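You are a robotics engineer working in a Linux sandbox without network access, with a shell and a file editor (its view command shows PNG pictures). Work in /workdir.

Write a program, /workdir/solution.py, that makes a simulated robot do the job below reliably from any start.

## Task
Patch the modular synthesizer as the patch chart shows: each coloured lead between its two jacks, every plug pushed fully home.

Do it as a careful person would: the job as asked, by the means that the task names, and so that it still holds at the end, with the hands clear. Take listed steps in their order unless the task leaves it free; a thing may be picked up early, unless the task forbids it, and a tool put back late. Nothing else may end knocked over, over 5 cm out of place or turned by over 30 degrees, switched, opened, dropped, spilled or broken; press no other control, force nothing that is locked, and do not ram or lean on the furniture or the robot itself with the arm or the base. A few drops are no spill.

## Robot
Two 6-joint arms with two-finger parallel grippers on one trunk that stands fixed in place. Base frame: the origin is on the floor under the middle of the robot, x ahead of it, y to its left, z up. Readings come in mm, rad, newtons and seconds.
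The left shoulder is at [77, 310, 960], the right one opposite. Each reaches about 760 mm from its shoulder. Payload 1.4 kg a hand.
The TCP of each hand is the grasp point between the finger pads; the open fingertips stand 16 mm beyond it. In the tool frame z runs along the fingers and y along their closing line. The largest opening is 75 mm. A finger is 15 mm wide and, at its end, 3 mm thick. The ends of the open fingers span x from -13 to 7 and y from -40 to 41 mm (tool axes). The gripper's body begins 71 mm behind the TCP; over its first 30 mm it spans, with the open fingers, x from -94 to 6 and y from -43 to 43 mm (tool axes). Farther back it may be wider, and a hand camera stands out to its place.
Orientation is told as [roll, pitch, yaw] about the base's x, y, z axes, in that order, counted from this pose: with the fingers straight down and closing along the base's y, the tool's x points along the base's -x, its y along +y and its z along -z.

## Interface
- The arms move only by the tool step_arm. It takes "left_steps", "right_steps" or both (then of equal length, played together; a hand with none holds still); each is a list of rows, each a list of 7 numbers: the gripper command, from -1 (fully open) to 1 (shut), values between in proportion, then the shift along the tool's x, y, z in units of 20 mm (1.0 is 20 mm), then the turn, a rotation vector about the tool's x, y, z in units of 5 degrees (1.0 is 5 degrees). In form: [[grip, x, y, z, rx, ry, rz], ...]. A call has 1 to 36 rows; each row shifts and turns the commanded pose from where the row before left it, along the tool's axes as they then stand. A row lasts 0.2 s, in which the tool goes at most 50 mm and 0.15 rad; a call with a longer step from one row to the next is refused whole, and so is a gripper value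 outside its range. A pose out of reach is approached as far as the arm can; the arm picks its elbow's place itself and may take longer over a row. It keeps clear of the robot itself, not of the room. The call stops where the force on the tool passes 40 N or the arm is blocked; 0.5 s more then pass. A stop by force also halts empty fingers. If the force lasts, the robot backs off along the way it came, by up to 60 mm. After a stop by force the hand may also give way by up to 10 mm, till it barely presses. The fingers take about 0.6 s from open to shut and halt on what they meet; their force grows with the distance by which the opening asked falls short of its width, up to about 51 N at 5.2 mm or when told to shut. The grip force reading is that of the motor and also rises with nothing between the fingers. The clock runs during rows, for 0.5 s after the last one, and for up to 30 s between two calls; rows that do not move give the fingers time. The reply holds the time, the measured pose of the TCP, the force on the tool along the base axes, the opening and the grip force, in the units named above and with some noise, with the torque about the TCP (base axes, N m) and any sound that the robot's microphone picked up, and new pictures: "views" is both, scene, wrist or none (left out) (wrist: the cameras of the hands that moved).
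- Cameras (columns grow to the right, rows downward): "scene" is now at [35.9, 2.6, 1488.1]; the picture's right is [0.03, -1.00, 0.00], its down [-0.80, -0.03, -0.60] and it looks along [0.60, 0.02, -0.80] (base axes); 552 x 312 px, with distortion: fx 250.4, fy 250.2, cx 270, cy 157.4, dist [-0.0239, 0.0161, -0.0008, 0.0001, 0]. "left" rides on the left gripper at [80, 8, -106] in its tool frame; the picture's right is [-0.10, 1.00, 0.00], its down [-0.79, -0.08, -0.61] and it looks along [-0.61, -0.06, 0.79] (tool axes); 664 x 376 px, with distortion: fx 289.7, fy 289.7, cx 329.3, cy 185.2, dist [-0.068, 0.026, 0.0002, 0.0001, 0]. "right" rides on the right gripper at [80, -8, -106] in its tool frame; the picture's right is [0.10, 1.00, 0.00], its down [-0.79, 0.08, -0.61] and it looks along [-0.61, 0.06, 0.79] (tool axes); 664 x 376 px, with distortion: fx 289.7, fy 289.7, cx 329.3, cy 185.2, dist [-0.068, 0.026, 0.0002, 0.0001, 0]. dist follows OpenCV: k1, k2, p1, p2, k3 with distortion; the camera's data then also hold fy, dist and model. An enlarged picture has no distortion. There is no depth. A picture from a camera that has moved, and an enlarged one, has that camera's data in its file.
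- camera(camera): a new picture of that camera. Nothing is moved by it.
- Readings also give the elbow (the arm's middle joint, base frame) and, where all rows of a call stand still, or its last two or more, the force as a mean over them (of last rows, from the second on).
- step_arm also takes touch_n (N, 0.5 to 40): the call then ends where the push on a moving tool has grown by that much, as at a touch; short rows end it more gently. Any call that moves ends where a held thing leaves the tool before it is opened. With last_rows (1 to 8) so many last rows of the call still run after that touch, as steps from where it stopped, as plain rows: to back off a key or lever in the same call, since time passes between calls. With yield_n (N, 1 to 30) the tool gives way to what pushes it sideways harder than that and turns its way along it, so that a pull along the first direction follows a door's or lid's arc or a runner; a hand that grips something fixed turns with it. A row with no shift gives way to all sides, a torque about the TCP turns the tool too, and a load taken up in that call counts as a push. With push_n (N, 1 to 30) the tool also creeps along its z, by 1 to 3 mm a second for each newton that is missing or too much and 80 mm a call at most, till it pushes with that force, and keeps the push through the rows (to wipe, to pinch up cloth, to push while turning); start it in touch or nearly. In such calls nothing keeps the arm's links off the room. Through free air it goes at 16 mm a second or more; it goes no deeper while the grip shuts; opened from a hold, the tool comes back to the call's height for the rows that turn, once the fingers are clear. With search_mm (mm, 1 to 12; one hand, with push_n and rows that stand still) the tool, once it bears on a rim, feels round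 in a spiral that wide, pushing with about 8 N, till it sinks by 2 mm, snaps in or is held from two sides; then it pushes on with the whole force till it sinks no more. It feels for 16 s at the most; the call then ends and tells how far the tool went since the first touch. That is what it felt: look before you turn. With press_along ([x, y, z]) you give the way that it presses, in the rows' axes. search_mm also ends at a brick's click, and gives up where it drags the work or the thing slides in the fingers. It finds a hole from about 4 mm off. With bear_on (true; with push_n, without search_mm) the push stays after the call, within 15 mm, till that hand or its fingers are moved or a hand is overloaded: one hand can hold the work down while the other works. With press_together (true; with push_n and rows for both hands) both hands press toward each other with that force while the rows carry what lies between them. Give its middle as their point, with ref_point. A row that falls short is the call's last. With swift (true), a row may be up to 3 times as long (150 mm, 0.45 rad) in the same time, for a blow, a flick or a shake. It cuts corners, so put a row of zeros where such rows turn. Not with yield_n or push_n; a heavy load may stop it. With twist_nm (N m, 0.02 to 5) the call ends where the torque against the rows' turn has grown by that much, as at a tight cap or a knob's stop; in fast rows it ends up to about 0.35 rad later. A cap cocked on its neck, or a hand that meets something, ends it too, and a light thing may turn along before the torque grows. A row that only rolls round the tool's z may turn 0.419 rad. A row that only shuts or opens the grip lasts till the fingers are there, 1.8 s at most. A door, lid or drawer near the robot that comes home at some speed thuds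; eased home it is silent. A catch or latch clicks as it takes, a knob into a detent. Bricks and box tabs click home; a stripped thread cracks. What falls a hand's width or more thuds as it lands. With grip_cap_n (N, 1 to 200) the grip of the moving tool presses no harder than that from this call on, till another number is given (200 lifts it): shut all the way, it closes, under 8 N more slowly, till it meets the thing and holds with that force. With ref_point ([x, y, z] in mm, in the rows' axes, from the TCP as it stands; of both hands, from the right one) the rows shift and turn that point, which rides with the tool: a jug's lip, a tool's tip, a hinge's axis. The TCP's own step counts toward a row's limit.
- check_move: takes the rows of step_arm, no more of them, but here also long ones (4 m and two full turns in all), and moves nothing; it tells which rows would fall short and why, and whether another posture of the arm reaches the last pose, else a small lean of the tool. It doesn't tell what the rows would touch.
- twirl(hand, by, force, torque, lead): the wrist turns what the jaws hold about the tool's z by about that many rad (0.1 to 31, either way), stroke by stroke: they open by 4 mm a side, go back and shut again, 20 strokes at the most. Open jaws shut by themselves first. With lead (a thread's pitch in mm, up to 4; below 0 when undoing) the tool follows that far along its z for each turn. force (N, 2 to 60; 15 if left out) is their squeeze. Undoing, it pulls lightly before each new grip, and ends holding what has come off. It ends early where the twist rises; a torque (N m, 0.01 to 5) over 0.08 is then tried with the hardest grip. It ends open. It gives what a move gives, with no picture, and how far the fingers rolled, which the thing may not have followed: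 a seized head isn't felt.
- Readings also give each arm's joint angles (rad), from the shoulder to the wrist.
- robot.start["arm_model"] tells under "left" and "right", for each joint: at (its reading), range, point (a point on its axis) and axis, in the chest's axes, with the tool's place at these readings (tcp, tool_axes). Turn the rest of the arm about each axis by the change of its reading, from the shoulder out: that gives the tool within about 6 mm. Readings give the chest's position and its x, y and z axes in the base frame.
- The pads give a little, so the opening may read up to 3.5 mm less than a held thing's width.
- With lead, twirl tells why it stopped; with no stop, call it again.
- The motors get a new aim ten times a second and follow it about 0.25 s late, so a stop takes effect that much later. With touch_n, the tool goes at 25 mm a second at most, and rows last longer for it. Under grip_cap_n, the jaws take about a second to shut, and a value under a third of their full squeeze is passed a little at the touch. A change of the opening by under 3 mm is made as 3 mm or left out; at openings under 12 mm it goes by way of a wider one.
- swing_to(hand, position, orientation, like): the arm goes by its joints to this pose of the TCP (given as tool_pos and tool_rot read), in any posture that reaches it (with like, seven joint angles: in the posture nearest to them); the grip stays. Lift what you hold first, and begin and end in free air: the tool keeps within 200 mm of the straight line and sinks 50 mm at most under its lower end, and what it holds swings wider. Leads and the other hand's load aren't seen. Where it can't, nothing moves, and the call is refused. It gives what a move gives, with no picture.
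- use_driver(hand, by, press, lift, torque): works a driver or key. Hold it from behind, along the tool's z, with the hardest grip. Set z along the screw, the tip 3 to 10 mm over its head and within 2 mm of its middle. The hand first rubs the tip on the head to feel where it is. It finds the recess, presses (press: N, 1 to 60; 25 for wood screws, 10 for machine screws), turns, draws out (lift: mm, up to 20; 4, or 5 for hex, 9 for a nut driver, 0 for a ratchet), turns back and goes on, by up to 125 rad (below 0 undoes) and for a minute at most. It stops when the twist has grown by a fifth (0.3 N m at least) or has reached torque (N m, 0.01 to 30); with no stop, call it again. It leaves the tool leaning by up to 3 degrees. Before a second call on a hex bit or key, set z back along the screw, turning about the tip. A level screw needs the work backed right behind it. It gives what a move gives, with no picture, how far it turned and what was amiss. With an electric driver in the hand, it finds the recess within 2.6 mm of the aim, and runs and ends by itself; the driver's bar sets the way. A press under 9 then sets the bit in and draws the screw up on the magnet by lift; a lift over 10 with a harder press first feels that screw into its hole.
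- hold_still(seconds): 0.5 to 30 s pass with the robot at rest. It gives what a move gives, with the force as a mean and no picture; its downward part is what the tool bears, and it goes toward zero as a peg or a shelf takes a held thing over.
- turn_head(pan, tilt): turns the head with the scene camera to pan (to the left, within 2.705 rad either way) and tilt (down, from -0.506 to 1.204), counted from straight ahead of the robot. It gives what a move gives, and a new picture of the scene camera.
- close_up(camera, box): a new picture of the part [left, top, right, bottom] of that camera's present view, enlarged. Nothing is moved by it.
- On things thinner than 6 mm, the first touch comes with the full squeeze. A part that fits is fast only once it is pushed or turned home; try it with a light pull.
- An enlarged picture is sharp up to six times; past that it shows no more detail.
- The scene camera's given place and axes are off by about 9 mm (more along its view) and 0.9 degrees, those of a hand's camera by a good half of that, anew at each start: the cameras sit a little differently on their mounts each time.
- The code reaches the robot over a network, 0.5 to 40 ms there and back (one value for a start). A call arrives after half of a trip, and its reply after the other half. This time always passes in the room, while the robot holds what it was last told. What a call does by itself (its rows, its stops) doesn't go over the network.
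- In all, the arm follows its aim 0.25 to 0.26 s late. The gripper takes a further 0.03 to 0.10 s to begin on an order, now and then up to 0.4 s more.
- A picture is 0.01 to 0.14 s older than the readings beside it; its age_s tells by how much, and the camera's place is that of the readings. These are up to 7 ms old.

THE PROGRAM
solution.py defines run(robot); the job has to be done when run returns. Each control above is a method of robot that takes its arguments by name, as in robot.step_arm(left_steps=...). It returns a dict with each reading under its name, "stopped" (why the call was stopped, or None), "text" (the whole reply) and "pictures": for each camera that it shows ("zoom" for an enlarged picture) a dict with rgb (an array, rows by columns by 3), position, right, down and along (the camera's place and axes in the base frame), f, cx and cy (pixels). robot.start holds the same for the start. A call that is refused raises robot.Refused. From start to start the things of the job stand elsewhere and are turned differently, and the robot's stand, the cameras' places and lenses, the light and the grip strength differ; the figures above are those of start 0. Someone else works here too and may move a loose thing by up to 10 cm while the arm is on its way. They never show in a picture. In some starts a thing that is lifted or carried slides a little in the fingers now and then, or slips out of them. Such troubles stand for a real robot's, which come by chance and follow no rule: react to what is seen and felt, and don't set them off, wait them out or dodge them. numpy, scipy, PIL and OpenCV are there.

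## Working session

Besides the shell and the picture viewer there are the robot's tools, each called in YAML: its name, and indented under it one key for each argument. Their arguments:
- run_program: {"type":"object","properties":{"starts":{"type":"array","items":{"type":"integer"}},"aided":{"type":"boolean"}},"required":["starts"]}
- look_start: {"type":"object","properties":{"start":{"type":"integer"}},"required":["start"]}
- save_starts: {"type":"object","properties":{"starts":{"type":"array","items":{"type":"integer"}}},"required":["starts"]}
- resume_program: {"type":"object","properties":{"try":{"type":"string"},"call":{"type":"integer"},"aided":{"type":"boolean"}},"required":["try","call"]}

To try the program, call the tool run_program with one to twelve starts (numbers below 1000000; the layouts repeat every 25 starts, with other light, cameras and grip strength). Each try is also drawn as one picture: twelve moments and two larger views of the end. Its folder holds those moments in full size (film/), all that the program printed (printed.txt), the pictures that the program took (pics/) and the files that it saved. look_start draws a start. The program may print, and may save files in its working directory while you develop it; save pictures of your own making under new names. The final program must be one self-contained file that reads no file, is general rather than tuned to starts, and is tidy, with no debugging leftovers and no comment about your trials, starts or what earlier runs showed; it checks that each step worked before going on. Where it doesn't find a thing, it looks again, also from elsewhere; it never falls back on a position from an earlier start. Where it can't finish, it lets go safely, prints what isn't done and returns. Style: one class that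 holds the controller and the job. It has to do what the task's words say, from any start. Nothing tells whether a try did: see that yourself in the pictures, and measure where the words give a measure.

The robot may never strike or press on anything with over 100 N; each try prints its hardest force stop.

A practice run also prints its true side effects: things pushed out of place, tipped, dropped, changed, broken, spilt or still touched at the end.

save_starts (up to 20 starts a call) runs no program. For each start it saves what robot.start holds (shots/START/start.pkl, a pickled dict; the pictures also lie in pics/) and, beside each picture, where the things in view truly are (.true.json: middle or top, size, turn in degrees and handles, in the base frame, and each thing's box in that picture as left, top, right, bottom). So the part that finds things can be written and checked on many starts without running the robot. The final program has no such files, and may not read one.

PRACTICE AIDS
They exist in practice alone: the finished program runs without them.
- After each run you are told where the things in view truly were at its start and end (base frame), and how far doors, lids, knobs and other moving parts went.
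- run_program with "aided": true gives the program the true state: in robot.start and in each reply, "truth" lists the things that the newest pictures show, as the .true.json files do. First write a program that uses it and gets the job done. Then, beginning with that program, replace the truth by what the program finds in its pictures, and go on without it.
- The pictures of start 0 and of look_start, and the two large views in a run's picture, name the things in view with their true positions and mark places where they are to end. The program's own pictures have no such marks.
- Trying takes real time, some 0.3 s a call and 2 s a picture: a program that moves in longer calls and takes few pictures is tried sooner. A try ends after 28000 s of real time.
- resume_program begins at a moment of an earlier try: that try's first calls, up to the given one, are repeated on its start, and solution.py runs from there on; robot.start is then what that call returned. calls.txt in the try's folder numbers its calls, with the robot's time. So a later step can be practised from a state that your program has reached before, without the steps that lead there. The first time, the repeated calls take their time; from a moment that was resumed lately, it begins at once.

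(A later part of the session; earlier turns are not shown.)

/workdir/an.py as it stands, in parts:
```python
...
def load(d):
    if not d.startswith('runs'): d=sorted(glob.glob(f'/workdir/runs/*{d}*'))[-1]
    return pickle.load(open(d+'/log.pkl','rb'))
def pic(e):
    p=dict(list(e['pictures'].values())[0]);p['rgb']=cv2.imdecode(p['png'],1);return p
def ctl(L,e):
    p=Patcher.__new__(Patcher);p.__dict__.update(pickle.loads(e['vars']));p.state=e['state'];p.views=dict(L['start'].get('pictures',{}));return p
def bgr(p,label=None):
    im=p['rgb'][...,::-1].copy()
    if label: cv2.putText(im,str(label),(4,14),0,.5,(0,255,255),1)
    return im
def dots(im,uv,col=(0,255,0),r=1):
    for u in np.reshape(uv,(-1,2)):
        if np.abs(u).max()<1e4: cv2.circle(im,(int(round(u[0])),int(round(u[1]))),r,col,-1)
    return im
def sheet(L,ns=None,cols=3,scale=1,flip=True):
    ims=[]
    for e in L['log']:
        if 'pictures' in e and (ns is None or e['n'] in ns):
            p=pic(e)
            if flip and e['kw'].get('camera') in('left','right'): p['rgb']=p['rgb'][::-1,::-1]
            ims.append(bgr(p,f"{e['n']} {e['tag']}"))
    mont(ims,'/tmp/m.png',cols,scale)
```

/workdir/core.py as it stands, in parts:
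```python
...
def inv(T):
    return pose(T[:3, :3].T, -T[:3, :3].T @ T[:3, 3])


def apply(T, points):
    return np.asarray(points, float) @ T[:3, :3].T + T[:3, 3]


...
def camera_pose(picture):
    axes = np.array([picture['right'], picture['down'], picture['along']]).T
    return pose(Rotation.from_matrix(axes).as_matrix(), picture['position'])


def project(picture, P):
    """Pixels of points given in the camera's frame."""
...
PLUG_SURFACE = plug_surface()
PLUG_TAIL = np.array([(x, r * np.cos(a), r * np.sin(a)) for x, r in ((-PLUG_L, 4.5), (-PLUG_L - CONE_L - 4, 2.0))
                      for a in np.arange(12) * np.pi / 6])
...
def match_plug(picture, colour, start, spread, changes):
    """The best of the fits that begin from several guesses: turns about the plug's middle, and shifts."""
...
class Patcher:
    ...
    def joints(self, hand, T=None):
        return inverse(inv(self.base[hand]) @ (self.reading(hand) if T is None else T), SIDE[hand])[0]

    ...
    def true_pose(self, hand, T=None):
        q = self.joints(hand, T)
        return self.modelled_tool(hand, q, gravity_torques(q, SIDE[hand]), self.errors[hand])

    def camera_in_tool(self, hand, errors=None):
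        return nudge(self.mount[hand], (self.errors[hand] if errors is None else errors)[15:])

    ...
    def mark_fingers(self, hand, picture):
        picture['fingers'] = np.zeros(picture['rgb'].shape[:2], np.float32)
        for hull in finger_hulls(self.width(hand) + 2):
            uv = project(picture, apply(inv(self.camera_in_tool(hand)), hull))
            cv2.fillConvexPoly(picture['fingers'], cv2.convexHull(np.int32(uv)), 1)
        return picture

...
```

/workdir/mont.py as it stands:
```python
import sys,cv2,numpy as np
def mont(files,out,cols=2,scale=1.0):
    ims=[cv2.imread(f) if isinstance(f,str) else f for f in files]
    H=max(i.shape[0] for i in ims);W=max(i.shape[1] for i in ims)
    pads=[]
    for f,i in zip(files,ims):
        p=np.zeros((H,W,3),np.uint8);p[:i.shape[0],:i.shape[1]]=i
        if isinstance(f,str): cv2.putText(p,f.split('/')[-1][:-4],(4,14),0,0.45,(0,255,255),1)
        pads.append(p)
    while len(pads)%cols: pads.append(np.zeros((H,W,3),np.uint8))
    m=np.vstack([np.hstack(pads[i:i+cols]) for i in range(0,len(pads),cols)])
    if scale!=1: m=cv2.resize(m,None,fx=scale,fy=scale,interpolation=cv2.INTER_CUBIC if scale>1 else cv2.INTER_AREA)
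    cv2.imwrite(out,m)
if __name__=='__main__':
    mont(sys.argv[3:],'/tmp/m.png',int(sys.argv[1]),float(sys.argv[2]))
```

```bash
cd /workdir && grep -A8 slack runs/024_start6/printed.txt | head -9 | cut -c1-250; python3 - <<'E'
exec(open('an.py').read())
L=load('024_start6');p0=ctl(L,L['log'][0])
ims=[]
for e in L['log']:
    if e['n']>23 and e['name']=='camera':
        p=ctl(L,e);P=pic(e);im=bgr(P,e['n']);h='left'
        rd=camera_pose(P)@inv(p0.mount[h]);cam=p.true_pose(h,rd)@p.camera_in_tool(h)
        print(e['n'],p.joints(h,rd),e['text'][:80].replace('\n',' '))
        for col,l in p.loose.items():
            for T in l:
                dots(im,project(P,apply(inv(cam)@T,PLUG_SURFACE[::16])),(0,255,255))
        ims.append(im[:260,130:560])
mont(ims,'/tmp/m.png',6,0.65)
E
```

```text
slack 0.19074217790182557
[24 t24] 23.9 l tip[193.5  66.9  30. ] lag[-7.2  1.2 -7.9] w54.0 [ 0.18  1.12  0.84  0.66  1.12 -0.75] [ 0.17  1.13  0.79  0.68  1.11 -0.75] [-11.5, 1.5, -0.2] [577.3 263.1 851.7] 0.046
[25 t24] 23.9 l tip[193.5  66.9  30. ] lag[-7.2  1.2 -7.9] w54.0 [ 0.18  1.12  0.84  0.66  1.12 -0.75] [ 0.17  1.13  0.79  0.68  1.11 -0.75] [-11.5, 1.5, -0.2] [576.4 262.6 850.9] 0.029
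[26 t24] 23.9 l tip[193.5  66.9  30. ] lag[-7.2  1.2 -7.9] w54.0 [ 0.18  1.12  0.84  0.66  1.12 -0.75] [ 0.17  1.13  0.79  0.68  1.11 -0.75] [-11.5, 1.5, -0.2] [574.2 262.9 848.5] 0.046
[27 t24] 23.9 l tip[193.5  66.9  30. ] lag[-7.2  1.2 -7.9] w54.0 [ 0.18  1.12  0.84  0.66  1.12 -0.75] [ 0.17  1.13  0.79  0.68  1.11 -0.75] [-11.5, 1.5, -0.2] [574.7 262.6 848.9] 0.019
[28 t24] 23.9 l tip[193.5  66.9  30. ] lag[-7.2  1.2 -7.9] w54.0 [ 0.18  1.12  0.84  0.66  1.12 -0.75] [ 0.17  1.13  0.79  0.68  1.11 -0.75] [-11.5, 1.5, -0.2] [576.7 262.3 851.4] 0.036
[30 t26] 26.5 l tip[193.2  66.1  30. ] lag[-7.5  0.3 -7.9] w54.0 [ 0.18  1.12  0.84  0.66  1.12 -0.75] [ 0.17  1.13  0.79  0.68  1.11 -0.75] [-4.8, 1.5, -1.0] [576.9 262.2 851.7] 0.032
slack 0.09147872896440219
[33 t34] 34.0 l tip[225.9  21.7  46.8] lag[4.1 0.9 8.4] w54.0 [ 0.24  1.17  0.71  0.57  1.15 -0.56] [ 0.24  1.22  0.64  0.63  1.16 -0.57] [-10.6, 2.2, -1.4] [592.6 212.4 857.9] 0.045
24 [ 0.18  1.12  0.83  0.67  1.12 -0.75] taken
25 [ 0.18  1.12  0.84  0.67  1.12 -0.75] taken
26 [ 0.18  1.12  0.85  0.67  1.12 -0.75] taken
27 [ 0.18  1.12  0.84  0.67  1.12 -0.74] taken
28 [ 0.18  1.12  0.83  0.67  1.12 -0.75] taken
30 [ 0.18  1.12  0.83  0.67  1.12 -0.75] taken
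33 [ 0.24  1.18  0.7   0.57  1.15 -0.56] taken
34 [ 0.24  1.18  0.71  0.58  1.15 -0.56] taken
35 [ 0.24  1.18  0.7   0.59  1.15 -0.56] taken
36 [ 0.24  1.18  0.71  0.6   1.15 -0.56] taken
37 [ 0.24  1.18  0.73  0.59  1.15 -0.56] taken
39 [ 0.24  1.18  0.7   0.6   1.15 -0.56] taken
42 [ 0.15  1.08  0.96  0.47  1.08 -0.63] taken
43 [ 0.15  1.09  0.93  0.47  1.08 -0.63] taken
44 [ 0.15  1.09  0.92  0.47  1.08 -0.63] taken
45 [ 0.15  1.09  0.92  0.47  1.08 -0.63] taken
46 [ 0.15  1.09  0.92  0.47  1.08 -0.63] taken
48 [ 0.15  1.09  0.92  0.47  1.08 -0.63] taken
```

View /tmp/m.png

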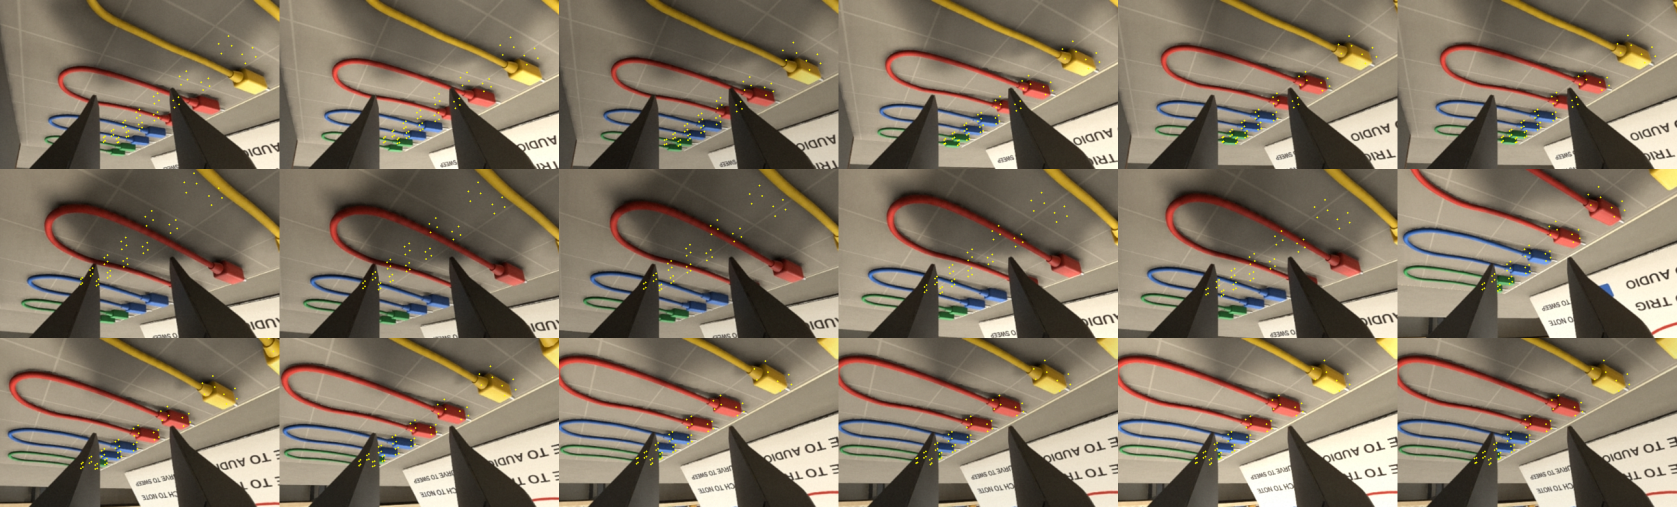

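```bash
cd /workdir && awk '/^\[234 /,/^\[375 /' runs/022_start21/printed.txt | grep -v '    jack [12478]' | cut -c1-210 | head -150
```

```text
[234 t299] SEAT right 8 6.745505393062777
[236 t303]   synth by right [13.  -5.3 -0.7] [-0.2 -0.1  4.9] 
[237 t305]    ease r tip[   2.6 -123.4   40.6] lag[-0.3  0.4 -1.9] w24.1 miss[0.4 1.5 2. ] | l tip[ 27.2 -24.9  78. ] lag[2.1 1.5 5.3] w0.0 miss[-0.1 -0.6  0. ]
[238 t306]    ease r tip[   4.3 -120.8   30.3] lag[ 1.3 -0.3  0.2] w24.1 miss[-0.8 -1.2 -1.6] | l tip[ 27.9 -27.4  71.4] lag[ 3.  -0.4  9.5] w0.0 miss[-1.2  1.6 -4.3]
[239 t306]    jaws 0 r tip[   4.2 -121.7   29.8] lag[ 1.3 -1.1 -0.2] w11.2
    > 240 heard: snap
[240 t312]    stroke 29.0 6.7 True r tip[  24.  -120.8   35.6] lag[14.5  0.3  5.2] w10.5[6.2, 1.1, -4.5] | l tip[ 21.6 -25.6  60.3] lag[-5.6  2.1 -7.7] w0.0[2.7, -2.3, -0.5]
[241 t313]    jaws 24 r tip[  14.2 -119.9   29. ] lag[ 5.1  1.2 -0.9] w23.8
[241 t313]  -> None
[246 t317] SURVEY True synth [61.41 -7.22] 14.3 true (array([ 511.25, -127.16]), np.float64(14.0))
     red [207.5 -22.1   2. ] hd-15 pitch-0.0 TRUE [205. -20.   2.] hd0 tilt90 err [ 2.5 -2.   0. ]
     red [218.2  21.5   2. ] hd-15 pitch-0.0 TRUE [215.6  22.7   2. ] hd-2 tilt90 err [ 2.6 -1.2  0. ]
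     blue [ -62.5 -152.     2. ] hd-81 pitch-0.0 TRUE [ -62.7 -151.2    4. ] hd-66 tilt90 err [ 0.2 -0.8 -2. ]
[246 t317] LAY_LEAD blue right [-70.0, -102.0, -3.0, -54.0, 24.0] 32 67.0 False
[246 t317]   spot (-105.0, np.float64(30.0))
[248 t322]   cable [ 468.38 -232.21  763.1 ]
[249 t323]    ease r tip[ -72.2 -105.4   12.7] lag[5.7 0.1 2.9] w31.6 miss[-3.3 -0.  -1.2]
[250 t324]    ease r tip[ -71.4 -103.6    3.9] lag[ 9.7 -0.2 13.1] w31.6 miss[ -3.4  -2.  -10.4]
[251 t326]    jaws 0 r tip[ -69.9 -103.2   -1.5] lag[11.2  0.3  7.7] w2.0
[254 t332]    jaws 22 r tip[-103.1   28.1    2.1] lag[ 1.9 -1.9  0.9] w21.8
[254 t332]  -> None
[257 t335] SURVEY True synth [61.52 -7.15] 14.2 true (array([ 511.25, -127.16]), np.float64(14.0))
     blue [  10.9 -133.8    2. ] hd-3 pitch-0.0 TRUE [ -11.5 -115.5   30. ] hd14 tilt90 err [ 22.4 -18.4 -28. ]
[257 t335] LAY_LEAD blue right [-40.0, -131.0, -2.0, 12.0, 30.0] 32 67.0 False
[257 t335]   spot (-105.0, np.float64(30.0))
[259 t339]   cable [ 505.46 -231.6   763.1 ]
[260 t340]    ease r tip[ -37.3 -124.8   29.4] lag[  2.  -14.   19.5] w31.3 miss[ -4.   12.8 -17.6]
[261 t341]    ease r tip[ -37.4 -122.7   25.4] lag[  4.6 -26.3  50.5] w30.9 miss[ -3.3  10.7 -31.5]
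[262 t347]    jaws 0 r tip[ -36.8 -112.2   23.4] lag[  5.1 -16.2  48.5] w7.8
[265 t353]    jaws 22 r tip[-163.3  -33.7    3.3] lag[-55.1 -59.5   2.1] w19.0
[265 t353]  -> None
[271 t357] SURVEY False synth [-13.56   7.74] -12.8 true (array([ 436.25, -111.84]), np.float64(-14.0))
[279 t362] SURVEY True synth [0.21 0.14] -0.0 true (array([ 436.25, -111.84]), np.float64(-14.0))
     blue [-25.3 -61.6   2. ] hd2 pitch-0.0 TRUE [-31.5 -60.6   7. ] hd-13 tilt66 err [ 6.3 -1.  -5. ]
[279 t362] LAY_LEAD blue right [-116.0, -64.0, -3.0, -6.0, 24.0] 32 107.0 False
[279 t362]   spot (-128, np.float64(-240.0))
[281 t366]   cable [ 308.36 -132.38  763.46]
    > 282 right hand out of reach, approached as far as the arm can: row 2 (row 2: the arm would meet the robot's body; short by 13.0 mm and 0.0 rad)
[282 t367]    ease r tip[-115.6  -64.3   25.2] lag[0. 0. 0.] w31.6 miss[ -0.3   0.6 -13.8]
    > 283 right hand out of reach, approached as far as the arm can: row 1 (row 1: the arm would meet the robot's body; short by 11.0 mm and 0.0 rad)
[283 t368]    ease r tip[-115.6  -64.3   25.2] lag[0. 0. 0.] w31.6 miss[ -0.3   0.6 -31.8]
[284 t369]    jaws 0 r tip[-114.2  -64.4   24.5] lag[ 1.3 -0.1 -0.8] w0.3
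[285 t370]    jaws 22 r tip[-114.8  -64.5   24.4] lag[ 0.7 -0.2 -0.9] w22.4
[285 t370]  -> None
[289 t374] SURVEY True synth [0.13 0.13] -0.0 true (array([ 436.25, -111.84]), np.float64(-14.0))
[289 t374] LAY_LEAD blue right [-76.0, -62.0, -3.0, -0.0, 24.0] 32 67.0 False
[289 t374]   spot (-105.0, np.float64(-50.0))
[291 t377]   cable [ 349.99 -131.17  763.46]
[292 t379]    ease r tip[-74.8 -55.2  12.2] lag[ 1.3 -2.   2.8] w32.3 miss[-0.3  2.8 -0.8]
[293 t380]    ease r tip[-74.  -53.3   2.1] lag[ 3.5 -2.2 11.7] w32.0 miss[-1.4  1.  -8.6]
[294 t382]    jaws 0 r tip[-75.4 -40.9   2. ] lag[ 2.2  9.5 11.5] w1.7
[297 t386]    jaws 22 r tip[-104.9  -52.7    2. ] lag[ 0.1 -2.7  0.8] w21.8
[297 t386]  -> None
[300 t389] SURVEY True synth [0.08 0.17] -0.0 true (array([ 436.25, -111.84]), np.float64(-14.0))
     blue [-59.1 -44.1   2. ] hd26 pitch-0.0 TRUE [-64.7 -43.1  10. ] hd16 tilt58 err [ 5.6 -1.  -8. ]
[300 t389] TAKE_PLUG blue right [-47.0, -39.0, 18.0, 12.0, 180.0]
[302 t392]   plug [-65.8 -41.8   9.5] hd-8 pitch10.0 TRUE [-64.7 -43.1  10. ] hd16 tilt58 err [-1.1  1.3 -0.5] guess off [-6.6 -2.6  5.5]
[303 t396]    ease r tip[-71.4 -41.4  25.4] lag[ 0.9 -0.9  0.6] w21.8 miss[ 0.1  0.5 -0.9]
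[304 t396]    ease r tip[-72.5 -41.1   8.6] lag[ 1.3 -0.3  2.7] w21.8 miss[ 0.9 -0.2 -0.2]
[305 t397]    jaws 0 r tip[-73.1 -41.3   7.6] lag[ 0.8 -0.4  1.6] w11.2
[305 t397]  -> True
[306 t400]    carry True
[306 t400] START_PLUG blue right 6
[307 t400]   held foot [18.2 -0.3  3.5] rot [ 0.7 19.5 -0.3]
[308 t400]   synth by right [ 2.1 -2.8 -1.1] [ 0.  -0.2 -0. ] pin [-17.6 -45.5  29.3] [-41.5 -45.5  38. ] hd0 pitch19.8 TRUE [-33.2 -45.5  34. ] hd-15 tilt73 err [-8.3  0.   4. ]
[309 t402]    ease r tip[-38.1 -51.9  18.1] lag[-0.8 -0.4 -0.3] w10.9 miss[ 2.8 -0.9  1.3]
[310 t402]   synth by right [ 1.3 -1.3 -0.2] [-0.  -0.   0.1] pin [ -9.4 -50.5  27.1] [-34.9 -50.6  27.5] hd0 pitch1.0 TRUE [-26.7 -51.1  27. ] hd-14 tilt91 err [-8.3  0.6  0.5]
[311 t403]    ease r tip[-36.6 -54.1  17.9] lag[-7.7 -3.7 -4.6] w10.9 miss[4.9 2.  3.1]
[312 t403]   synth by right [ 3.2 -3.  -0.1] [ 0.   0.1 -0.2] pin [ -9.5 -50.5  26.5] [-35.  -51.   27.2] hd1 pitch1.5 TRUE [-26.7 -51.1  26. ] hd-13 tilt91 err [-8.3  0.1  1.2]
[313 t404]    ease r tip[-36.4 -54.4  17.7] lag[-13.9  -5.3  -9.8] w10.9 miss[ 5.7 -0.2  3.5]
[314 t404]   synth by right [ 3.7 -3.1  0.2] [ 0.  -0.1 -0.3] pin [ -9.5 -50.4  25.6] [-34.9 -51.1  26.7] hd2 pitch2.5 TRUE [-26.7 -51.1  26. ] hd-13 tilt90 err [-8.3  0.   0.7]
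[315 t405]    ease r tip[-36.6 -53.3  18. ] lag[-14.1  -6.6 -12.3] w10.9 miss[3.  0.4 2.6]
[316 t405]   synth by right [ 3.3 -2.9  0.6] [ 0.1 -0.2 -0.3] pin [ -9.5 -50.3  26.3] [-35.  -50.6  26.9] hd1 pitch1.2 TRUE [-26.7 -51.1  26. ] hd-14 tilt91 err [-8.3  0.6  0.9]
[317 t406]    ease r tip[-35.8 -54.1  18.9] lag[-22.4  -8.2 -18.3] w10.9 miss[5.2 0.2 2.7]
[318 t406]   synth by right [ 4.3 -3.3  0.6] [ 0.1 -0.2 -0.4] pin [ -9.5 -50.4  26.8] [-35.  -50.9  27.7] hd1 pitch2.0 TRUE [-26.7 -51.1  27. ] hd-13 tilt90 err [-8.3  0.3  0.7]
[319 t407]    ease r tip[-35.7 -54.5  18.9] lag[-28.2  -9.  -21.6] w10.9 miss[ 5.8 -0.1  3. ]
[320 t407]   synth by right [ 4.6 -3.4  0.5] [ 0.1 -0.2 -0.4] pin [ -9.5 -50.4  26.3] [-35.  -51.1  27.7] hd2 pitch3.2 TRUE [-26.7 -51.1  26. ] hd-13 tilt89 err [-8.3  0.   1.7]
[321 t410]    press 11
[322 t410]   synth by right [ 25.6 -10.6  -0.2] [-0.   0.   9.2] pin [ -6.2 -47.6  35. ] [-31.2 -42.8  34.8] hd-11 pitch-0.4 TRUE [-23.3 -44.9  32. ] hd-16 tilt85 err [-7.9  2.1  2.8]
[323 t411]    ease r tip[ -6.3 -51.   36.5] lag[-4.4 -5.5 -6.8] w10.9 miss[ -5.5  -5.1 -10.8]
[324 t411]   held None 10.9
[324 t411]  -> None
[325 t415]    carry True
[326 t416]    jaws 24 r tip[-71.4 -39.8  12.7] lag[1.5 1.5 2.1] w24.1
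[332 t418] SURVEY False synth [ 26.48 -11.72] 10.6 true (array([ 457.16, -127.34]), np.float64(-5.0))
[348 t428] SURVEY True synth [0.06 0.03] -0.0 true (array([ 457.16, -127.34]), np.float64(-5.0))
     red [253.2  98.5   2. ] hd5 pitch-0.0 TRUE [250.4  96.5   2. ] hd-2 tilt90 err [2.8 2.  0. ]
     red [256.8  53.8   2. ] hd5 pitch-0.0 TRUE [254.2  52.7   2. ] hd-1 tilt90 err [2.6 1.1 0. ]
     blue [-73.2 -29.5   2. ] hd47 pitch-0.0 TRUE [-81.2 -25.8  10. ] hd38 tilt59 err [ 8.  -3.7 -8. ]
[348 t428] TAKE_PLUG blue right [-64.0, -20.0, 18.0, 42.0, 180.0]
[350 t432]   plug None
[350 t432]  -> False
[351 t434]    jaws 24 r tip[-76.6 -34.2  42.1] lag[ 0.4 -0.7  2.1] w24.1
[354 t437] SURVEY True synth [-0.02  0.08] -0.0 true (array([ 457.16, -127.34]), np.float64(-5.0))
[354 t437] TAKE_PLUG blue right [-64.0, -20.0, 18.0, 42.0, 180.0]
[356 t441]   plug None
[356 t441]  -> False
[357 t443]    jaws 24 r tip[-76.6 -33.6  41.6] lag[ 0.3 -0.   1.6] w24.1
[360 t445] SURVEY True synth [0.1  0.07] -0.0 true (array([ 457.16, -127.34]), np.float64(-5.0))
[360 t445] LAY_LEAD blue right [-105.0, -70.0, -3.0, 30.0, 24.0] 32 67.0 False
[360 t445]   spot (-105.0, np.float64(-180.0))
[362 t449]   cable None
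[363 t450]    jaws 22 r tip[-103.2  -69.3   39.4] lag[1.3 0.3 1.9] w22.1
[363 t450]  -> None
[366 t452] SURVEY True synth [-0.05  0.1 ] -0.0 true (array([ 457.16, -127.34]), np.float64(-5.0))
[366 t452] LAY_LEAD blue right [-110.0, -76.0, -3.0, 18.0, 24.0] 32 77.0 False
[366 t452]   spot (-115.0, np.float64(-180.0))
[368 t456]   cable [ 335.65 -170.53  763.76]
[369 t457]    ease r tip[-115.9  -63.6   11.2] lag[ 1.5 -0.4  2. ] w32.0 miss[-0.2  1.2  0.2]
[370 t458]    ease r tip[-115.   -61.8    1. ] lag[2.6 0.2 9.5] w32.0 miss[-1.  -0.5 -7.5]
[371 t460]    jaws 0 r tip[-118.9  -50.5    1.4] lag[-1.  10.8  9.9] w0.0
[372 t461]    jaws 22 r tip[-115.5  -58.1    1. ] lag[2.2 3.8 9.5] w22.1
[372 t461]  -> None
[375 t464] SURVEY True synth [0.16 0.09] -0.0 true (array([ 457.16, -127.34]), np.float64(-5.0))
```

```bash
cd /workdir && python3 - <<'E'
exec(open('an.py').read())
L=load('022_start21')
for e in L['log']:
    if 244<e['n']<375 and 'pictures' in e and e['tag'] in('survey','sight_plug','sight_cable',''): print(e['n'],e['tag'],e['name'],end='; ')
sheet(L,[246,257,266,267,268,279,289,300,348,350,362,375],3,0.8)
E
```

```text
245 survey close_up; 246 survey close_up; 248 sight_cable close_up; 256 survey close_up; 257 survey close_up; 259 sight_cable close_up; 267 survey close_up; 268 survey camera; 269 survey close_up; 270 survey camera; 271 survey close_up; 272  turn_head; 273  close_up; 274  close_up; 275  close_up; 276  turn_head; 277  close_up; 278 survey close_up; 279 survey close_up; 281 sight_cable close_up; 288 survey close_up; 289 survey close_up; 291 sight_cable close_up; 299 survey close_up; 300 survey close_up; 302 sight_plug close_up; 328 survey close_up; 329 survey camera; 330 survey close_up; 331 survey camera; 332 survey close_up; 333  turn_head; 334  close_up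; 335  close_up; 336  close_up; 337  turn_head; 338  close_up; 339  close_up; 340  close_up; 341  turn_head; 342  close_up; 343  close_up; 344  close_up; 345  turn_head; 346  close_up; 347 survey close_up; 348 survey close_up; 350 sight_plug close_up; 353 survey close_up; 354 survey close_up; 356 sight_plug close_up; 359 survey close_up; 360 survey close_up; 362 sight_cable close_up; 365 survey close_up; 366 survey close_up; 368 sight_cable close_up; 374 survey close_up; 
```

View /tmp/m.png

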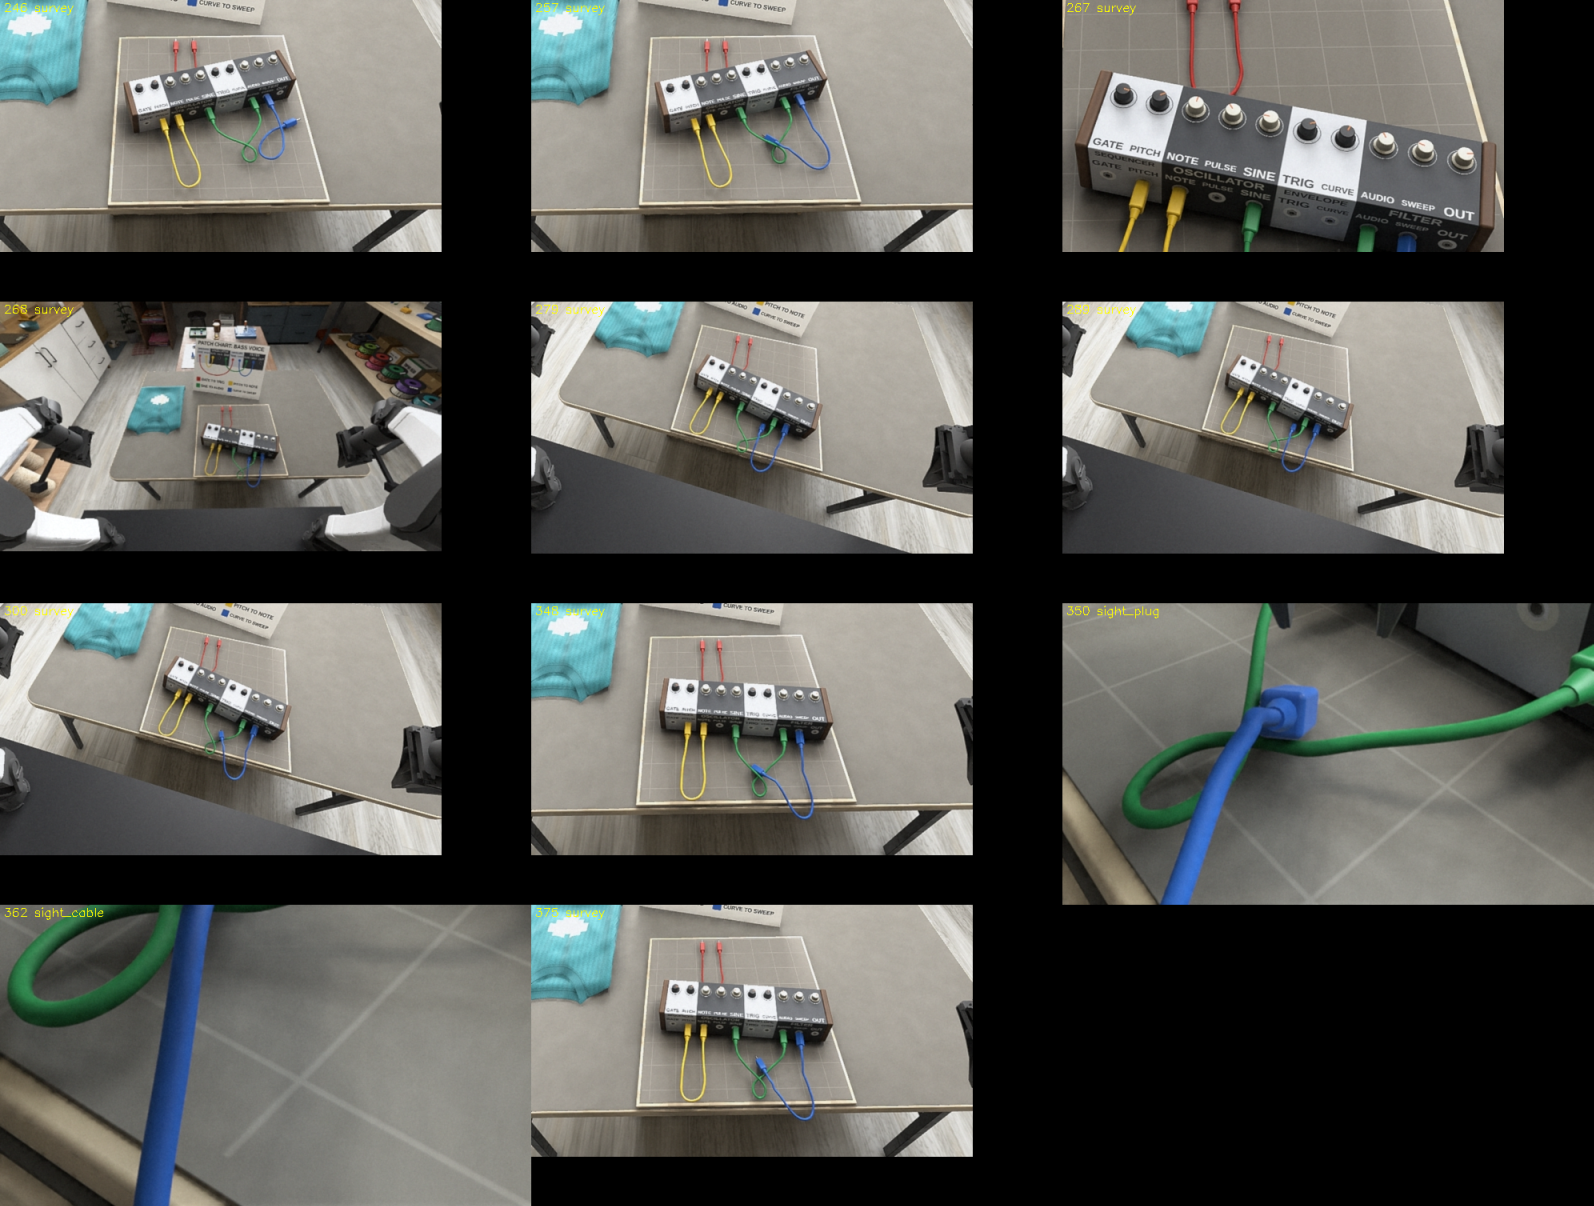

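```bash
cd /workdir && awk '/^\[320 /,/^\[373 /' runs/022_start0/printed.txt | sed 's/synth by right \[[^]]*\] \[[^]]*\]//' | cut -c1-190; echo; awk '/^\[381 /,/^\[435 /' runs/022_start21/printed.txt | sed 's/synth by right \[[^]]*\] \[[^]]*\]//' | cut -c1-190
```

```text
[320 t381]    jaws 0 r tip[-149.4 -221.8   -6.1] lag[1.9 1.  1.8] w11.2
[320 t381]  -> True
[321 t385]    carry True
[321 t385] START_PLUG blue right 6
[322 t385]   held foot [16.6  0.2  2. ] rot [-0.5 -0.1 -0.7]
[323 t385]    pin [-11.6 -51.3  35.9] [-37.1 -50.7  35.7] hd-1 pitch-0.5 TRUE [-39.1 -51.4  36. ] hd-2 tilt91 err [ 2.   0.7 -0.3]
[324 t387]    ease r tip[-38.1 -49.5  25.5] lag[-0.6  0.7  0.4] w11.1 miss[-0.2 -0.2  1.6]
[325 t387]    pin [ -8.2 -47.2  28.1] [-33.7 -47.3  28.4] hd0 pitch0.6 TRUE [-35.2 -47.4  28. ] hd0 tilt90 err [1.5 0.  0.4]
[326 t388]    ease r tip[-35.2 -53.8  26.2] lag[0.1 0.  0. ] w11.1 miss[1.8 1.9 1.3]
[327 t388]    pin [ -5.3 -51.6  28.6] [-30.8 -51.6  28.8] hd0 pitch0.5 TRUE [-33.1 -52.3  29. ] hd-1 tilt90 err [ 2.3  0.7 -0.2]
[328 t389]    ease r tip[-34.  -51.4  27.9] lag[ 0.1 -1.   0.3] w11.1 miss[ 0.6 -0.3 -0.3]
[329 t389]    pin [ -3.5 -50.6  30.9] [-29.  -50.6  31. ] hd0 pitch0.2 TRUE [-31.1 -51.3  31. ] hd-1 tilt91 err [ 2.1  0.7 -0. ]
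[330 t390]    ease r tip[-33.7 -50.1  28.6] lag[ 0.8 -1.9  1.9] w11.1 miss[-0.2 -0.3 -1.6]
[331 t390]    pin [ -2.8 -50.   31.4] [-28.3 -50.1  31.5] hd0 pitch0.2 TRUE [-30.1 -50.3  31. ] hd-1 tilt91 err [1.9 0.2 0.5]
[332 t391]    ease r tip[-34.1 -49.1  27.5] lag[-0.3 -2.1  1.8] w11.1 miss[ 0.4 -0.5 -0.2]
[333 t391]    pin [ -3.  -48.8  30.5] [-28.5 -48.9  30.6] hd0 pitch0.2 TRUE [-30.2 -49.3  30. ] hd-1 tilt90 err [1.6 0.4 0.6]
[334 t394]    press 11
[335 t394]    pin [  0.4 -47.7  31.5] [-25.1 -47.9  31.6] hd0 pitch0.3 TRUE [-27.2 -48.2  31. ] hd0 tilt90 err [2.1 0.3 0.6]
[336 t395]    ease r tip[-33.7 -50.5  30.5] lag[-1.1 -2.2 -3.3] w11.1 miss[-4.1  1.8 -1.5]
[337 t395]   held foot [16.4  0.2  2.1] rot [-0.2 -0.3 -0.8]
[338 t395]    pin [ -3.5 -50.1  32.9] [-29.  -50.1  32.9] hd-0 pitch-0.1 TRUE [-30.1 -50.3  33. ] hd0 tilt91 err [ 1.2  0.2 -0.1]
[339 t397]    ease r tip[-33.8 -49.5  29.1] lag[ 0.3 -0.9  2.9] w11.1 miss[ 0.2 -0.4 -1.4]
[340 t397]    pin [ -3.2 -48.6  32.3] [-28.7 -48.6  32. ] hd0 pitch-0.5 TRUE [-30.2 -49.3  32. ] hd0 tilt91 err [1.4 0.6 0. ]
[341 t398]    ease r tip[-33.4 -49.2  25.1] lag[0.8 1.8 3.2] w11.1 miss[-0.4 -1.2  1.7]
[342 t398]    pin [ -3.2 -48.5  28.8] [-28.7 -48.6  28.4] hd0 pitch-1.0 TRUE [-30.2 -49.3  28. ] hd0 tilt91 err [1.5 0.7 0.4]
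[343 t399]    ease r tip[-32.7 -51.1  26.1] lag[0.5 1.7 0.4] w11.1 miss[-0.6  1.   0.2]
[344 t399]    pin [ -3.  -48.7  28.6] [-28.4 -48.8  25.8] hd0 pitch-6.3 TRUE [-30.2 -49.3  28. ] hd0 tilt91 err [ 1.8  0.5 -2.2]
[345 t400]    ease r tip[-32.6 -53.2  25.5] lag[ 0.2  0.9 -3.7] w11.1 miss[-0.2  1.2  1.7]
[346 t400]    pin [ -3.2 -50.8  28.5] [-28.7 -50.9  28.3] hd0 pitch-0.5 TRUE [-30.1 -51.3  28. ] hd0 tilt91 err [1.4 0.4 0.3]
[347 t401]    ease r tip[-33.9 -52.7  26.7] lag[-1.8 -2.4 -6.5] w11.1 miss[1.2 0.8 0.2]
[348 t401]    pin [ -3.9 -51.3  29.6] [-29.4 -51.4  29.6] hd0 pitch0.1 TRUE [-31.1 -52.3  29. ] hd0 tilt91 err [1.7 0.9 0.6]
[349 t402]    ease r tip[-33.9 -50.8  27.8] lag[-1.  -3.2 -3.6] w11.1 miss[ 0.5 -0.  -0.6]
[350 t402]    pin [ -3.  -50.6  30.9] [-28.5 -50.7  30.9] hd0 pitch-0.0 TRUE [-30.1 -51.3  31. ] hd0 tilt91 err [ 1.6  0.6 -0.1]
[351 t405]    press 11
[352 t405]    pin [  1.  -48.3  33.4] [-24.5 -48.5  33.2] hd0 pitch-0.6 TRUE [-26.2 -49.2  33. ] hd0 tilt91 err [1.7 0.7 0.2]
[353 t406]    ease r tip[-33.9 -53.4  29.3] lag[-2.1 -4.3 -6.5] w11.1 miss[-2.4  2.4  0.8]
[354 t406]   held foot [16.5  0.3  2.1] rot [-0.2 -0.3 -0.7]
[355 t406]    pin [ -3.8 -51.8  32.1] [-29.3 -51.8  31.8] hd0 pitch-0.7 TRUE [-31.1 -52.3  31. ] hd0 tilt91 err [1.8 0.5 0.8]
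[356 t408]    ease r tip[-31.8 -50.   30.7] lag[-1.6 -3.8 -1.9] w11.1 miss[-1.6 -1.1 -2.4]
[357 t408]    pin [ -1.6 -49.4  34.7] [-27.1 -49.4  34.1] hd-0 pitch-1.3 TRUE [-28.2 -49.2  34. ] hd-1 tilt92 err [ 1.  -0.1  0.1]
[358 t409]    ease r tip[-31.6 -49.9  27. ] lag[ 1.7 -2.2  2.2] w11.1 miss[-0.6 -0.2  0.1]
[359 t409]    pin [ -1.2 -49.1  30.6] [-26.6 -49.1  29.9] hd-0 pitch-1.6 TRUE [-28.2 -49.2  30. ] hd-1 tilt92 err [ 1.5  0.2 -0.1]
[360 t412]    press 11
[361 t412]    pin [  1.3 -48.1  32. ] [-24.2 -48.2  31.6] hd0 pitch-1.0 TRUE [-26.2 -48.2  31. ] hd0 tilt92 err [2.  0.  0.6]
[362 t413]    ease r tip[-31.6 -50.9  31.8] lag[ 0.1 -4.3 -3.8] w11.1 miss[-4.5  0.6 -3.4]
[363 t413]   held foot [16.3  0.2  2.2] rot [-0.2 -0.2 -0.8]
[364 t413]    pin [ -1.3 -50.9  35.3] [-26.8 -50.7  34.6] hd-0 pitch-1.7 TRUE [-28.1 -51.2  34. ] hd-1 tilt92 err [1.3 0.5 0.6]
[365 t415]    ease r tip[-36.6 -48.7  27.8] lag[ 2.8 -3.3  3.2] w11.1 miss[-0.7 -0.9 -1.3]
[366 t415]    pin [ -6.  -48.6  31. ] [-31.5 -48.6  31. ] hd0 pitch-0.1 TRUE [-33.2 -49.3  31. ] hd0 tilt91 err [1.7 0.7 0. ]
[367 t416]    ease r tip[-36.2 -50.9  23.3] lag[-1.2 -1.8  0.6] w11.1 miss[2.  1.2 2.4]
[368 t416]    pin [ -6.9 -48.4  26.2] [-32.4 -48.5  26.2] hd0 pitch-0.0 TRUE [-34.2 -49.3  26. ] hd0 tilt90 err [1.7 0.8 0.2]
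[369 t417]    ease r tip[-32.9 -51.8  25.1] lag[-0.8 -1.  -0.1] w11.1 miss[ 0.2 -0.2  1. ]
[370 t417]    pin [ -3.4 -49.3  28.4] [-28.9 -49.4  28.5] hd0 pitch0.2 TRUE [-30.1 -50.3  28. ] hd0 tilt91 err [1.2 0.8 0.5]
[371 t420]    press 11
[372 t420]    pin [  9.5 -49.7  29.9] [-15.9 -49.5  29.3] hd-0 pitch-1.3 TRUE [-17.1 -50.   29. ] hd-1 tilt92 err [1.2 0.5 0.3]
[373 t421]  -> 4.456680770893147

[381 t474]    carry True
[381 t474] START_PLUG blue right 6
[382 t474]   held foot [14.4 -0.5  2. ] rot [ 0.2  6.6 -0.1]
[383 t474]    pin [-20.3 -50.1  32. ] [-45.6 -50.2  35. ] hd0 pitch6.7 TRUE [-48. -50.  35.] hd-6 tilt83 err [ 2.4 -0.2 -0. ]
[384 t475]    ease r tip[-36.5 -48.4  23.1] lag[-1.4 -2.1  0.3] w11.2 miss[2.8 0.4 1.6]
[385 t475]    pin [ -9.6 -51.3  27.9] [-35.1 -51.3  28.2] hd-0 pitch0.8 TRUE [-37.8 -51.2  28. ] hd-6 tilt89 err [ 2.7 -0.1  0.2]
[386 t476]    ease r tip[-28.2 -46.   26. ] lag[-1.4 -0.6 -0.3] w11.2 miss[-2.1 -0.4 -0.7]
[387 t476]    pin [ -2.3 -46.8  30.9] [-27.8 -46.9  31. ] hd0 pitch0.4 TRUE [-30.2 -46.5  31. ] hd-6 tilt89 err [ 2.5 -0.4  0. ]
[388 t477]    ease r tip[-27.3 -47.4  25.8] lag[0.5 1.1 1.4] w11.2 miss[-0.9 -1.2 -0.7]
[389 t477]    pin [ -1.3 -48.6  30.8] [-26.8 -48.6  30.9] hd0 pitch0.2 TRUE [-29.1 -48.4  31. ] hd-6 tilt89 err [ 2.3 -0.3 -0.1]
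[390 t478]    ease r tip[-30.1 -49.4  23.3] lag[-1.6 -0.  -0.5] w11.2 miss[2.2 0.9 1.7]
[391 t478]    pin [ -3.9 -51.1  28. ] [-29.4 -51.1  28.2] hd0 pitch0.3 TRUE [-31.9 -50.6  28. ] hd-6 tilt89 err [ 2.5 -0.4  0.2]
[392 t478]    ease r tip[-29.6 -48.   24.9] lag[-2.7 -2.9 -4.1] w11.2 miss[-0.3  0.1  0.2]
[393 t478]    pin [ -2.8 -50.7  29.6] [-28.3 -50.7  29.9] hd-0 pitch0.6 TRUE [-30.9 -50.5  30. ] hd-6 tilt89 err [ 2.6 -0.1 -0.1]
[394 t482]    press 11
[395 t482]    pin [  1.6 -49.5  32.4] [-23.9 -49.6  32.4] hd0 pitch0.2 TRUE [-26.  -49.1  33. ] hd-5 tilt89 err [ 2.1 -0.5 -0.6]
[396 t483]    ease r tip[-27.8 -49.1  29.9] lag[-1.5 -3.3 -3.4] w11.2 miss[-4.1  0.7 -2.3]
[397 t483]   held foot [16.4 -0.6  1.3] rot [ 0.   6.1 -0.5]
[398 t483]    pin [  0.5 -52.3  34.6] [-25.  -52.   34.1] hd-1 pitch-1.0 TRUE [-29.8 -51.5  35. ] hd-6 tilt90 err [ 4.8 -0.5 -0.9]
[399 t484]    ease r tip[-35.9 -47.1  26.1] lag[ 1.1 -2.9 -1. ] w11.2 miss[ 0.5  0.2 -0.3]
[400 t484]    pin [ -7.2 -49.7  30.7] [-32.7 -49.6  30.8] hd-0 pitch0.2 TRUE [-37.  -49.1  31. ] hd-5 tilt89 err [ 4.3 -0.6 -0.2]
[401 t485]    ease r tip[-33.3 -47.5  22.8] lag[-2.9 -1.5 -1.4] w11.2 miss[1.1 0.5 2.6]
[402 t485]    pin [ -5.8 -48.5  27. ] [-31.3 -48.7  27.3] hd0 pitch0.5 TRUE [-35.1 -47.9  28. ] hd-5 tilt89 err [ 3.9 -0.8 -0.7]
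[403 t486]    ease r tip[-29.8 -48.5  26. ] lag[-2.9 -2.2 -4.2] w11.2 miss[-1.2  0.1 -0.3]
[404 t486]    pin [ -2.  -49.7  29.9] [-27.5 -49.7  30.1] hd-0 pitch0.6 TRUE [-32.  -49.6  31. ] hd-5 tilt88 err [ 4.5 -0.1 -0.9]
[405 t490]    press 11
[406 t490]    pin [  3.2 -49.   32.5] [-22.3 -49.   32.6] hd0 pitch0.2 TRUE [-26.  -49.1  33. ] hd-5 tilt89 err [ 3.7  0.1 -0.4]
[407 t490]    ease r tip[-28.4 -48.1  30.8] lag[-0.2 -2.7 -3. ] w11.2 miss[-4.1  1.1 -2.4]
[408 t490]   held foot [16.4 -0.6  1.3] rot [ 0.   6.1 -0.5]
[409 t490]    pin [ -0.2 -51.3  35.1] [-25.7 -51.1  35. ] hd-0 pitch-0.4 TRUE [-29.9 -50.5  36. ] hd-6 tilt90 err [ 4.1 -0.6 -1. ]
[410 t492]    ease r tip[-35.3 -47.2  27.3] lag[-0.4 -3.3 -2.6] w11.2 miss[ 0.2  0.5 -0.4]
[411 t492]    pin [ -7.1 -50.1  31.7] [-32.6 -50.2  31.6] hd0 pitch-0.2 TRUE [-36.9 -50.1  32. ] hd-5 tilt90 err [ 4.3 -0.1 -0.4]
[412 t493]    ease r tip[-31.9 -46.8  26.3] lag[-2.1 -2.2  0.6] w11.2 miss[0.2 0.2 0.2]
[413 t493]    pin [ -4.  -48.3  31.1] [-29.5 -48.3  30.9] hd0 pitch-0.4 TRUE [-34.1 -47.8  32. ] hd-5 tilt90 err [ 4.6 -0.5 -1.1]
[414 t494]    ease r tip[-31.6 -47.7  25.1] lag[-2.3 -1.8 -0.4] w11.2 miss[ 0.2 -0.4  1.1]
[415 t494]    pin [ -3.8 -48.7  29.6] [-29.3 -48.8  29.6] hd0 pitch-0.1 TRUE [-33.  -48.7  30. ] hd-5 tilt89 err [ 3.8 -0.1 -0.4]
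[416 t495]    ease r tip[-32.1 -49.1  24.8] lag[-2.9 -2.3 -4. ] w11.2 miss[0.7 0.5 1.6]
[417 t495]    pin [ -4.3 -50.   29.1] [-29.8 -50.1  29.2] hd0 pitch0.1 TRUE [-33.9 -49.8  30. ] hd-5 tilt89 err [ 4.1 -0.3 -0.8]
[418 t496]    ease r tip[-29.7 -48.3  29.8] lag[-1.8 -2.4 -2.9] w11.2 miss[-1.6 -0.1 -3.1]
[419 t496]    pin [ -2.2 -49.3  34.2] [-27.7 -49.3  34.2] hd0 pitch0.1 TRUE [-32.  -48.6  35. ] hd-5 tilt89 err [ 4.3 -0.7 -0.8]
[420 t497]    ease r tip[-28.3 -47.4  26.1] lag[ 1.2 -0.2  2. ] w10.9 miss[-1.4 -1.   0.6]
[421 t497]    pin [ -0.6 -48.6  30.7] [-26.1 -48.6  30.6] hd0 pitch-0.3 TRUE [-30.1 -48.5  31. ] hd-5 tilt89 err [ 4.  -0.2 -0.4]
[422 t500]    press 11
[423 t500]    pin [  2.8 -48.4  32.3] [-22.7 -48.4  32. ] hd0 pitch-0.7 TRUE [-27.1 -48.2  33. ] hd-5 tilt90 err [ 4.3 -0.2 -1. ]
[424 t501]    ease r tip[-29.  -47.4  30.4] lag[ 0.  -3.  -2.2] w10.9 miss[-3.8  0.4 -2.9]
[425 t501]   held foot [16.3 -0.6  1.4] rot [-0.1  6.  -0.5]
[426 t501]    pin [ -1.  -50.4  35.3] [-26.4 -50.3  34.8] hd-0 pitch-1.1 TRUE [-31.  -49.5  35. ] hd-5 tilt90 err [ 4.5 -0.7 -0.2]
[427 t503]    ease r tip[-37.5 -47.4  22.8] lag[ 2.4 -1.   2.7] w10.9 miss[2.3 0.5 1.8]
[428 t503]    pin [ -8.9 -50.2  27.3] [-34.4 -50.3  27.4] hd0 pitch0.3 TRUE [-38.9 -50.2  28. ] hd-5 tilt89 err [ 4.5 -0.  -0.6]
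[429 t504]    ease r tip[-31.4 -47.3  23.6] lag[-1.4 -1.5 -0.6] w10.9 miss[-0.6  0.6  0.9]
[430 t504]    pin [ -3.9 -48.1  28. ] [-29.4 -48.3  28.2] hd0 pitch0.4 TRUE [-33.1 -47.7  29. ] hd-5 tilt89 err [ 3.7 -0.6 -0.8]
[431 t504]    ease r tip[-31.3 -48.6  24.1] lag[-2.  -1.6 -2.9] w10.9 miss[ 0.2 -0.2  0.4]
[432 t504]    pin [ -3.6 -49.5  28.2] [-29.1 -49.6  28.5] hd0 pitch0.7 TRUE [-33.  -49.7  29. ] hd-5 tilt89 err [ 3.8  0.1 -0.5]
[433 t508]    press 11
[434 t508]    pin [  8.4 -49.5  29.7] [-17.1 -49.4  29.4] hd-0 pitch-0.6 TRUE [-21.  -48.7  30. ] hd-5 tilt90 err [ 3.9 -0.7 -0.6]
[435 t509]  -> 5.594385267370525
```

```bash
cd /workdir && cat /tmp/hd.py; python3 - <<'E'
exec(open('an.py').read())
ims=[]
for run,ns in (('022_start0',(70,81)),('022_start21',(307,324,382,397,132))):
    L=load(run)
    for e in L['log']:
        if e['n'] in ns and 'pictures' in e:
            p=ctl(L,e);h=e['kw']['camera'];P=pic(e)
            col='yellow' if e['n'] in(70,81,132) else 'blue'
            mount=p.camera_in_tool(h);p.mark_fingers(h,P)
            changes = [(0, pitch, 0, 0, 0, lift) for lift in (0, 4, -5) for pitch in (0, 0.17, -0.17, 0.34, -0.34)]
            T,ag=match_plug(P,col,inv(mount)@p.HOLD,(0.03, 0.08, 0.02, 4, 1, 2),changes)
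            im=bgr(P);dots(im,project(P,apply(T,PLUG_SURFACE)),(0,0,255));dots(im,project(P,apply(T,PLUG_TAIL)),(255,0,255));dots(im,project(P,apply(T,[(x,0,0) for x in range(15)])),(0,255,0))
            im=im[::-1,::-1].copy();cv2.putText(im,f"{e['n']} {ag:.2f}",(4,14),0,.5,(0,255,255),1);ims.append(im)
mont(ims,'/tmp/m.png',3,0.8)
E
```

```text
exec(open('/workdir/an.py').read())
ims=[]
for c in pickle.load(open('/tmp/held.pkl','rb')):
    if not c['first'] and not c['run'].endswith('start3'): continue
    p=Patcher.__new__(Patcher);p.__dict__.update(pickle.loads(c['vars']));p.state=c['state']
    P=dict(c['pic']);P['rgb']=cv2.imdecode(P['png'],1);p.zoom=lambda *a:P
    fp=fit_plug;info=[]
    def fit_plug(*a,**k):
        r=fp(*a,**k);info.append(float(round(r[1],2)));return r
    t=time.time();r=p.sight_held(c['hand'],c['colour']);fit_plug=fp
    D=pose(attitude(0,30))@pose(p=-TIP)@r if r is not None else np.eye(4)
    print(c['run'],c['n'],c['colour'],info[:5],len(info),max(info),D[:3,3].round(1),np.degrees(turn_of(D[:3,:3])).round(1),round(time.time()-t,1))
    if r is not None and (len(info)>1):
        im=bgr(P);im[P['fingers']>0]//=2;uv=project(P,apply(inv(p.camera_in_tool(c['hand']))@r,PLUG_SURFACE));cv2.polylines(im,[cv2.convexHull(np.int32(uv))],True,(255,255,255))
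        im=im[::-1,::-1][:,180:480].copy();cv2.putText(im,f"{c['run']} {c['n']} {max(info)}",(4,14),0,.5,(0,255,255),1);ims.append(im)
if ims: mont(ims[:15],'/tmp/m.png',5,.9)
```

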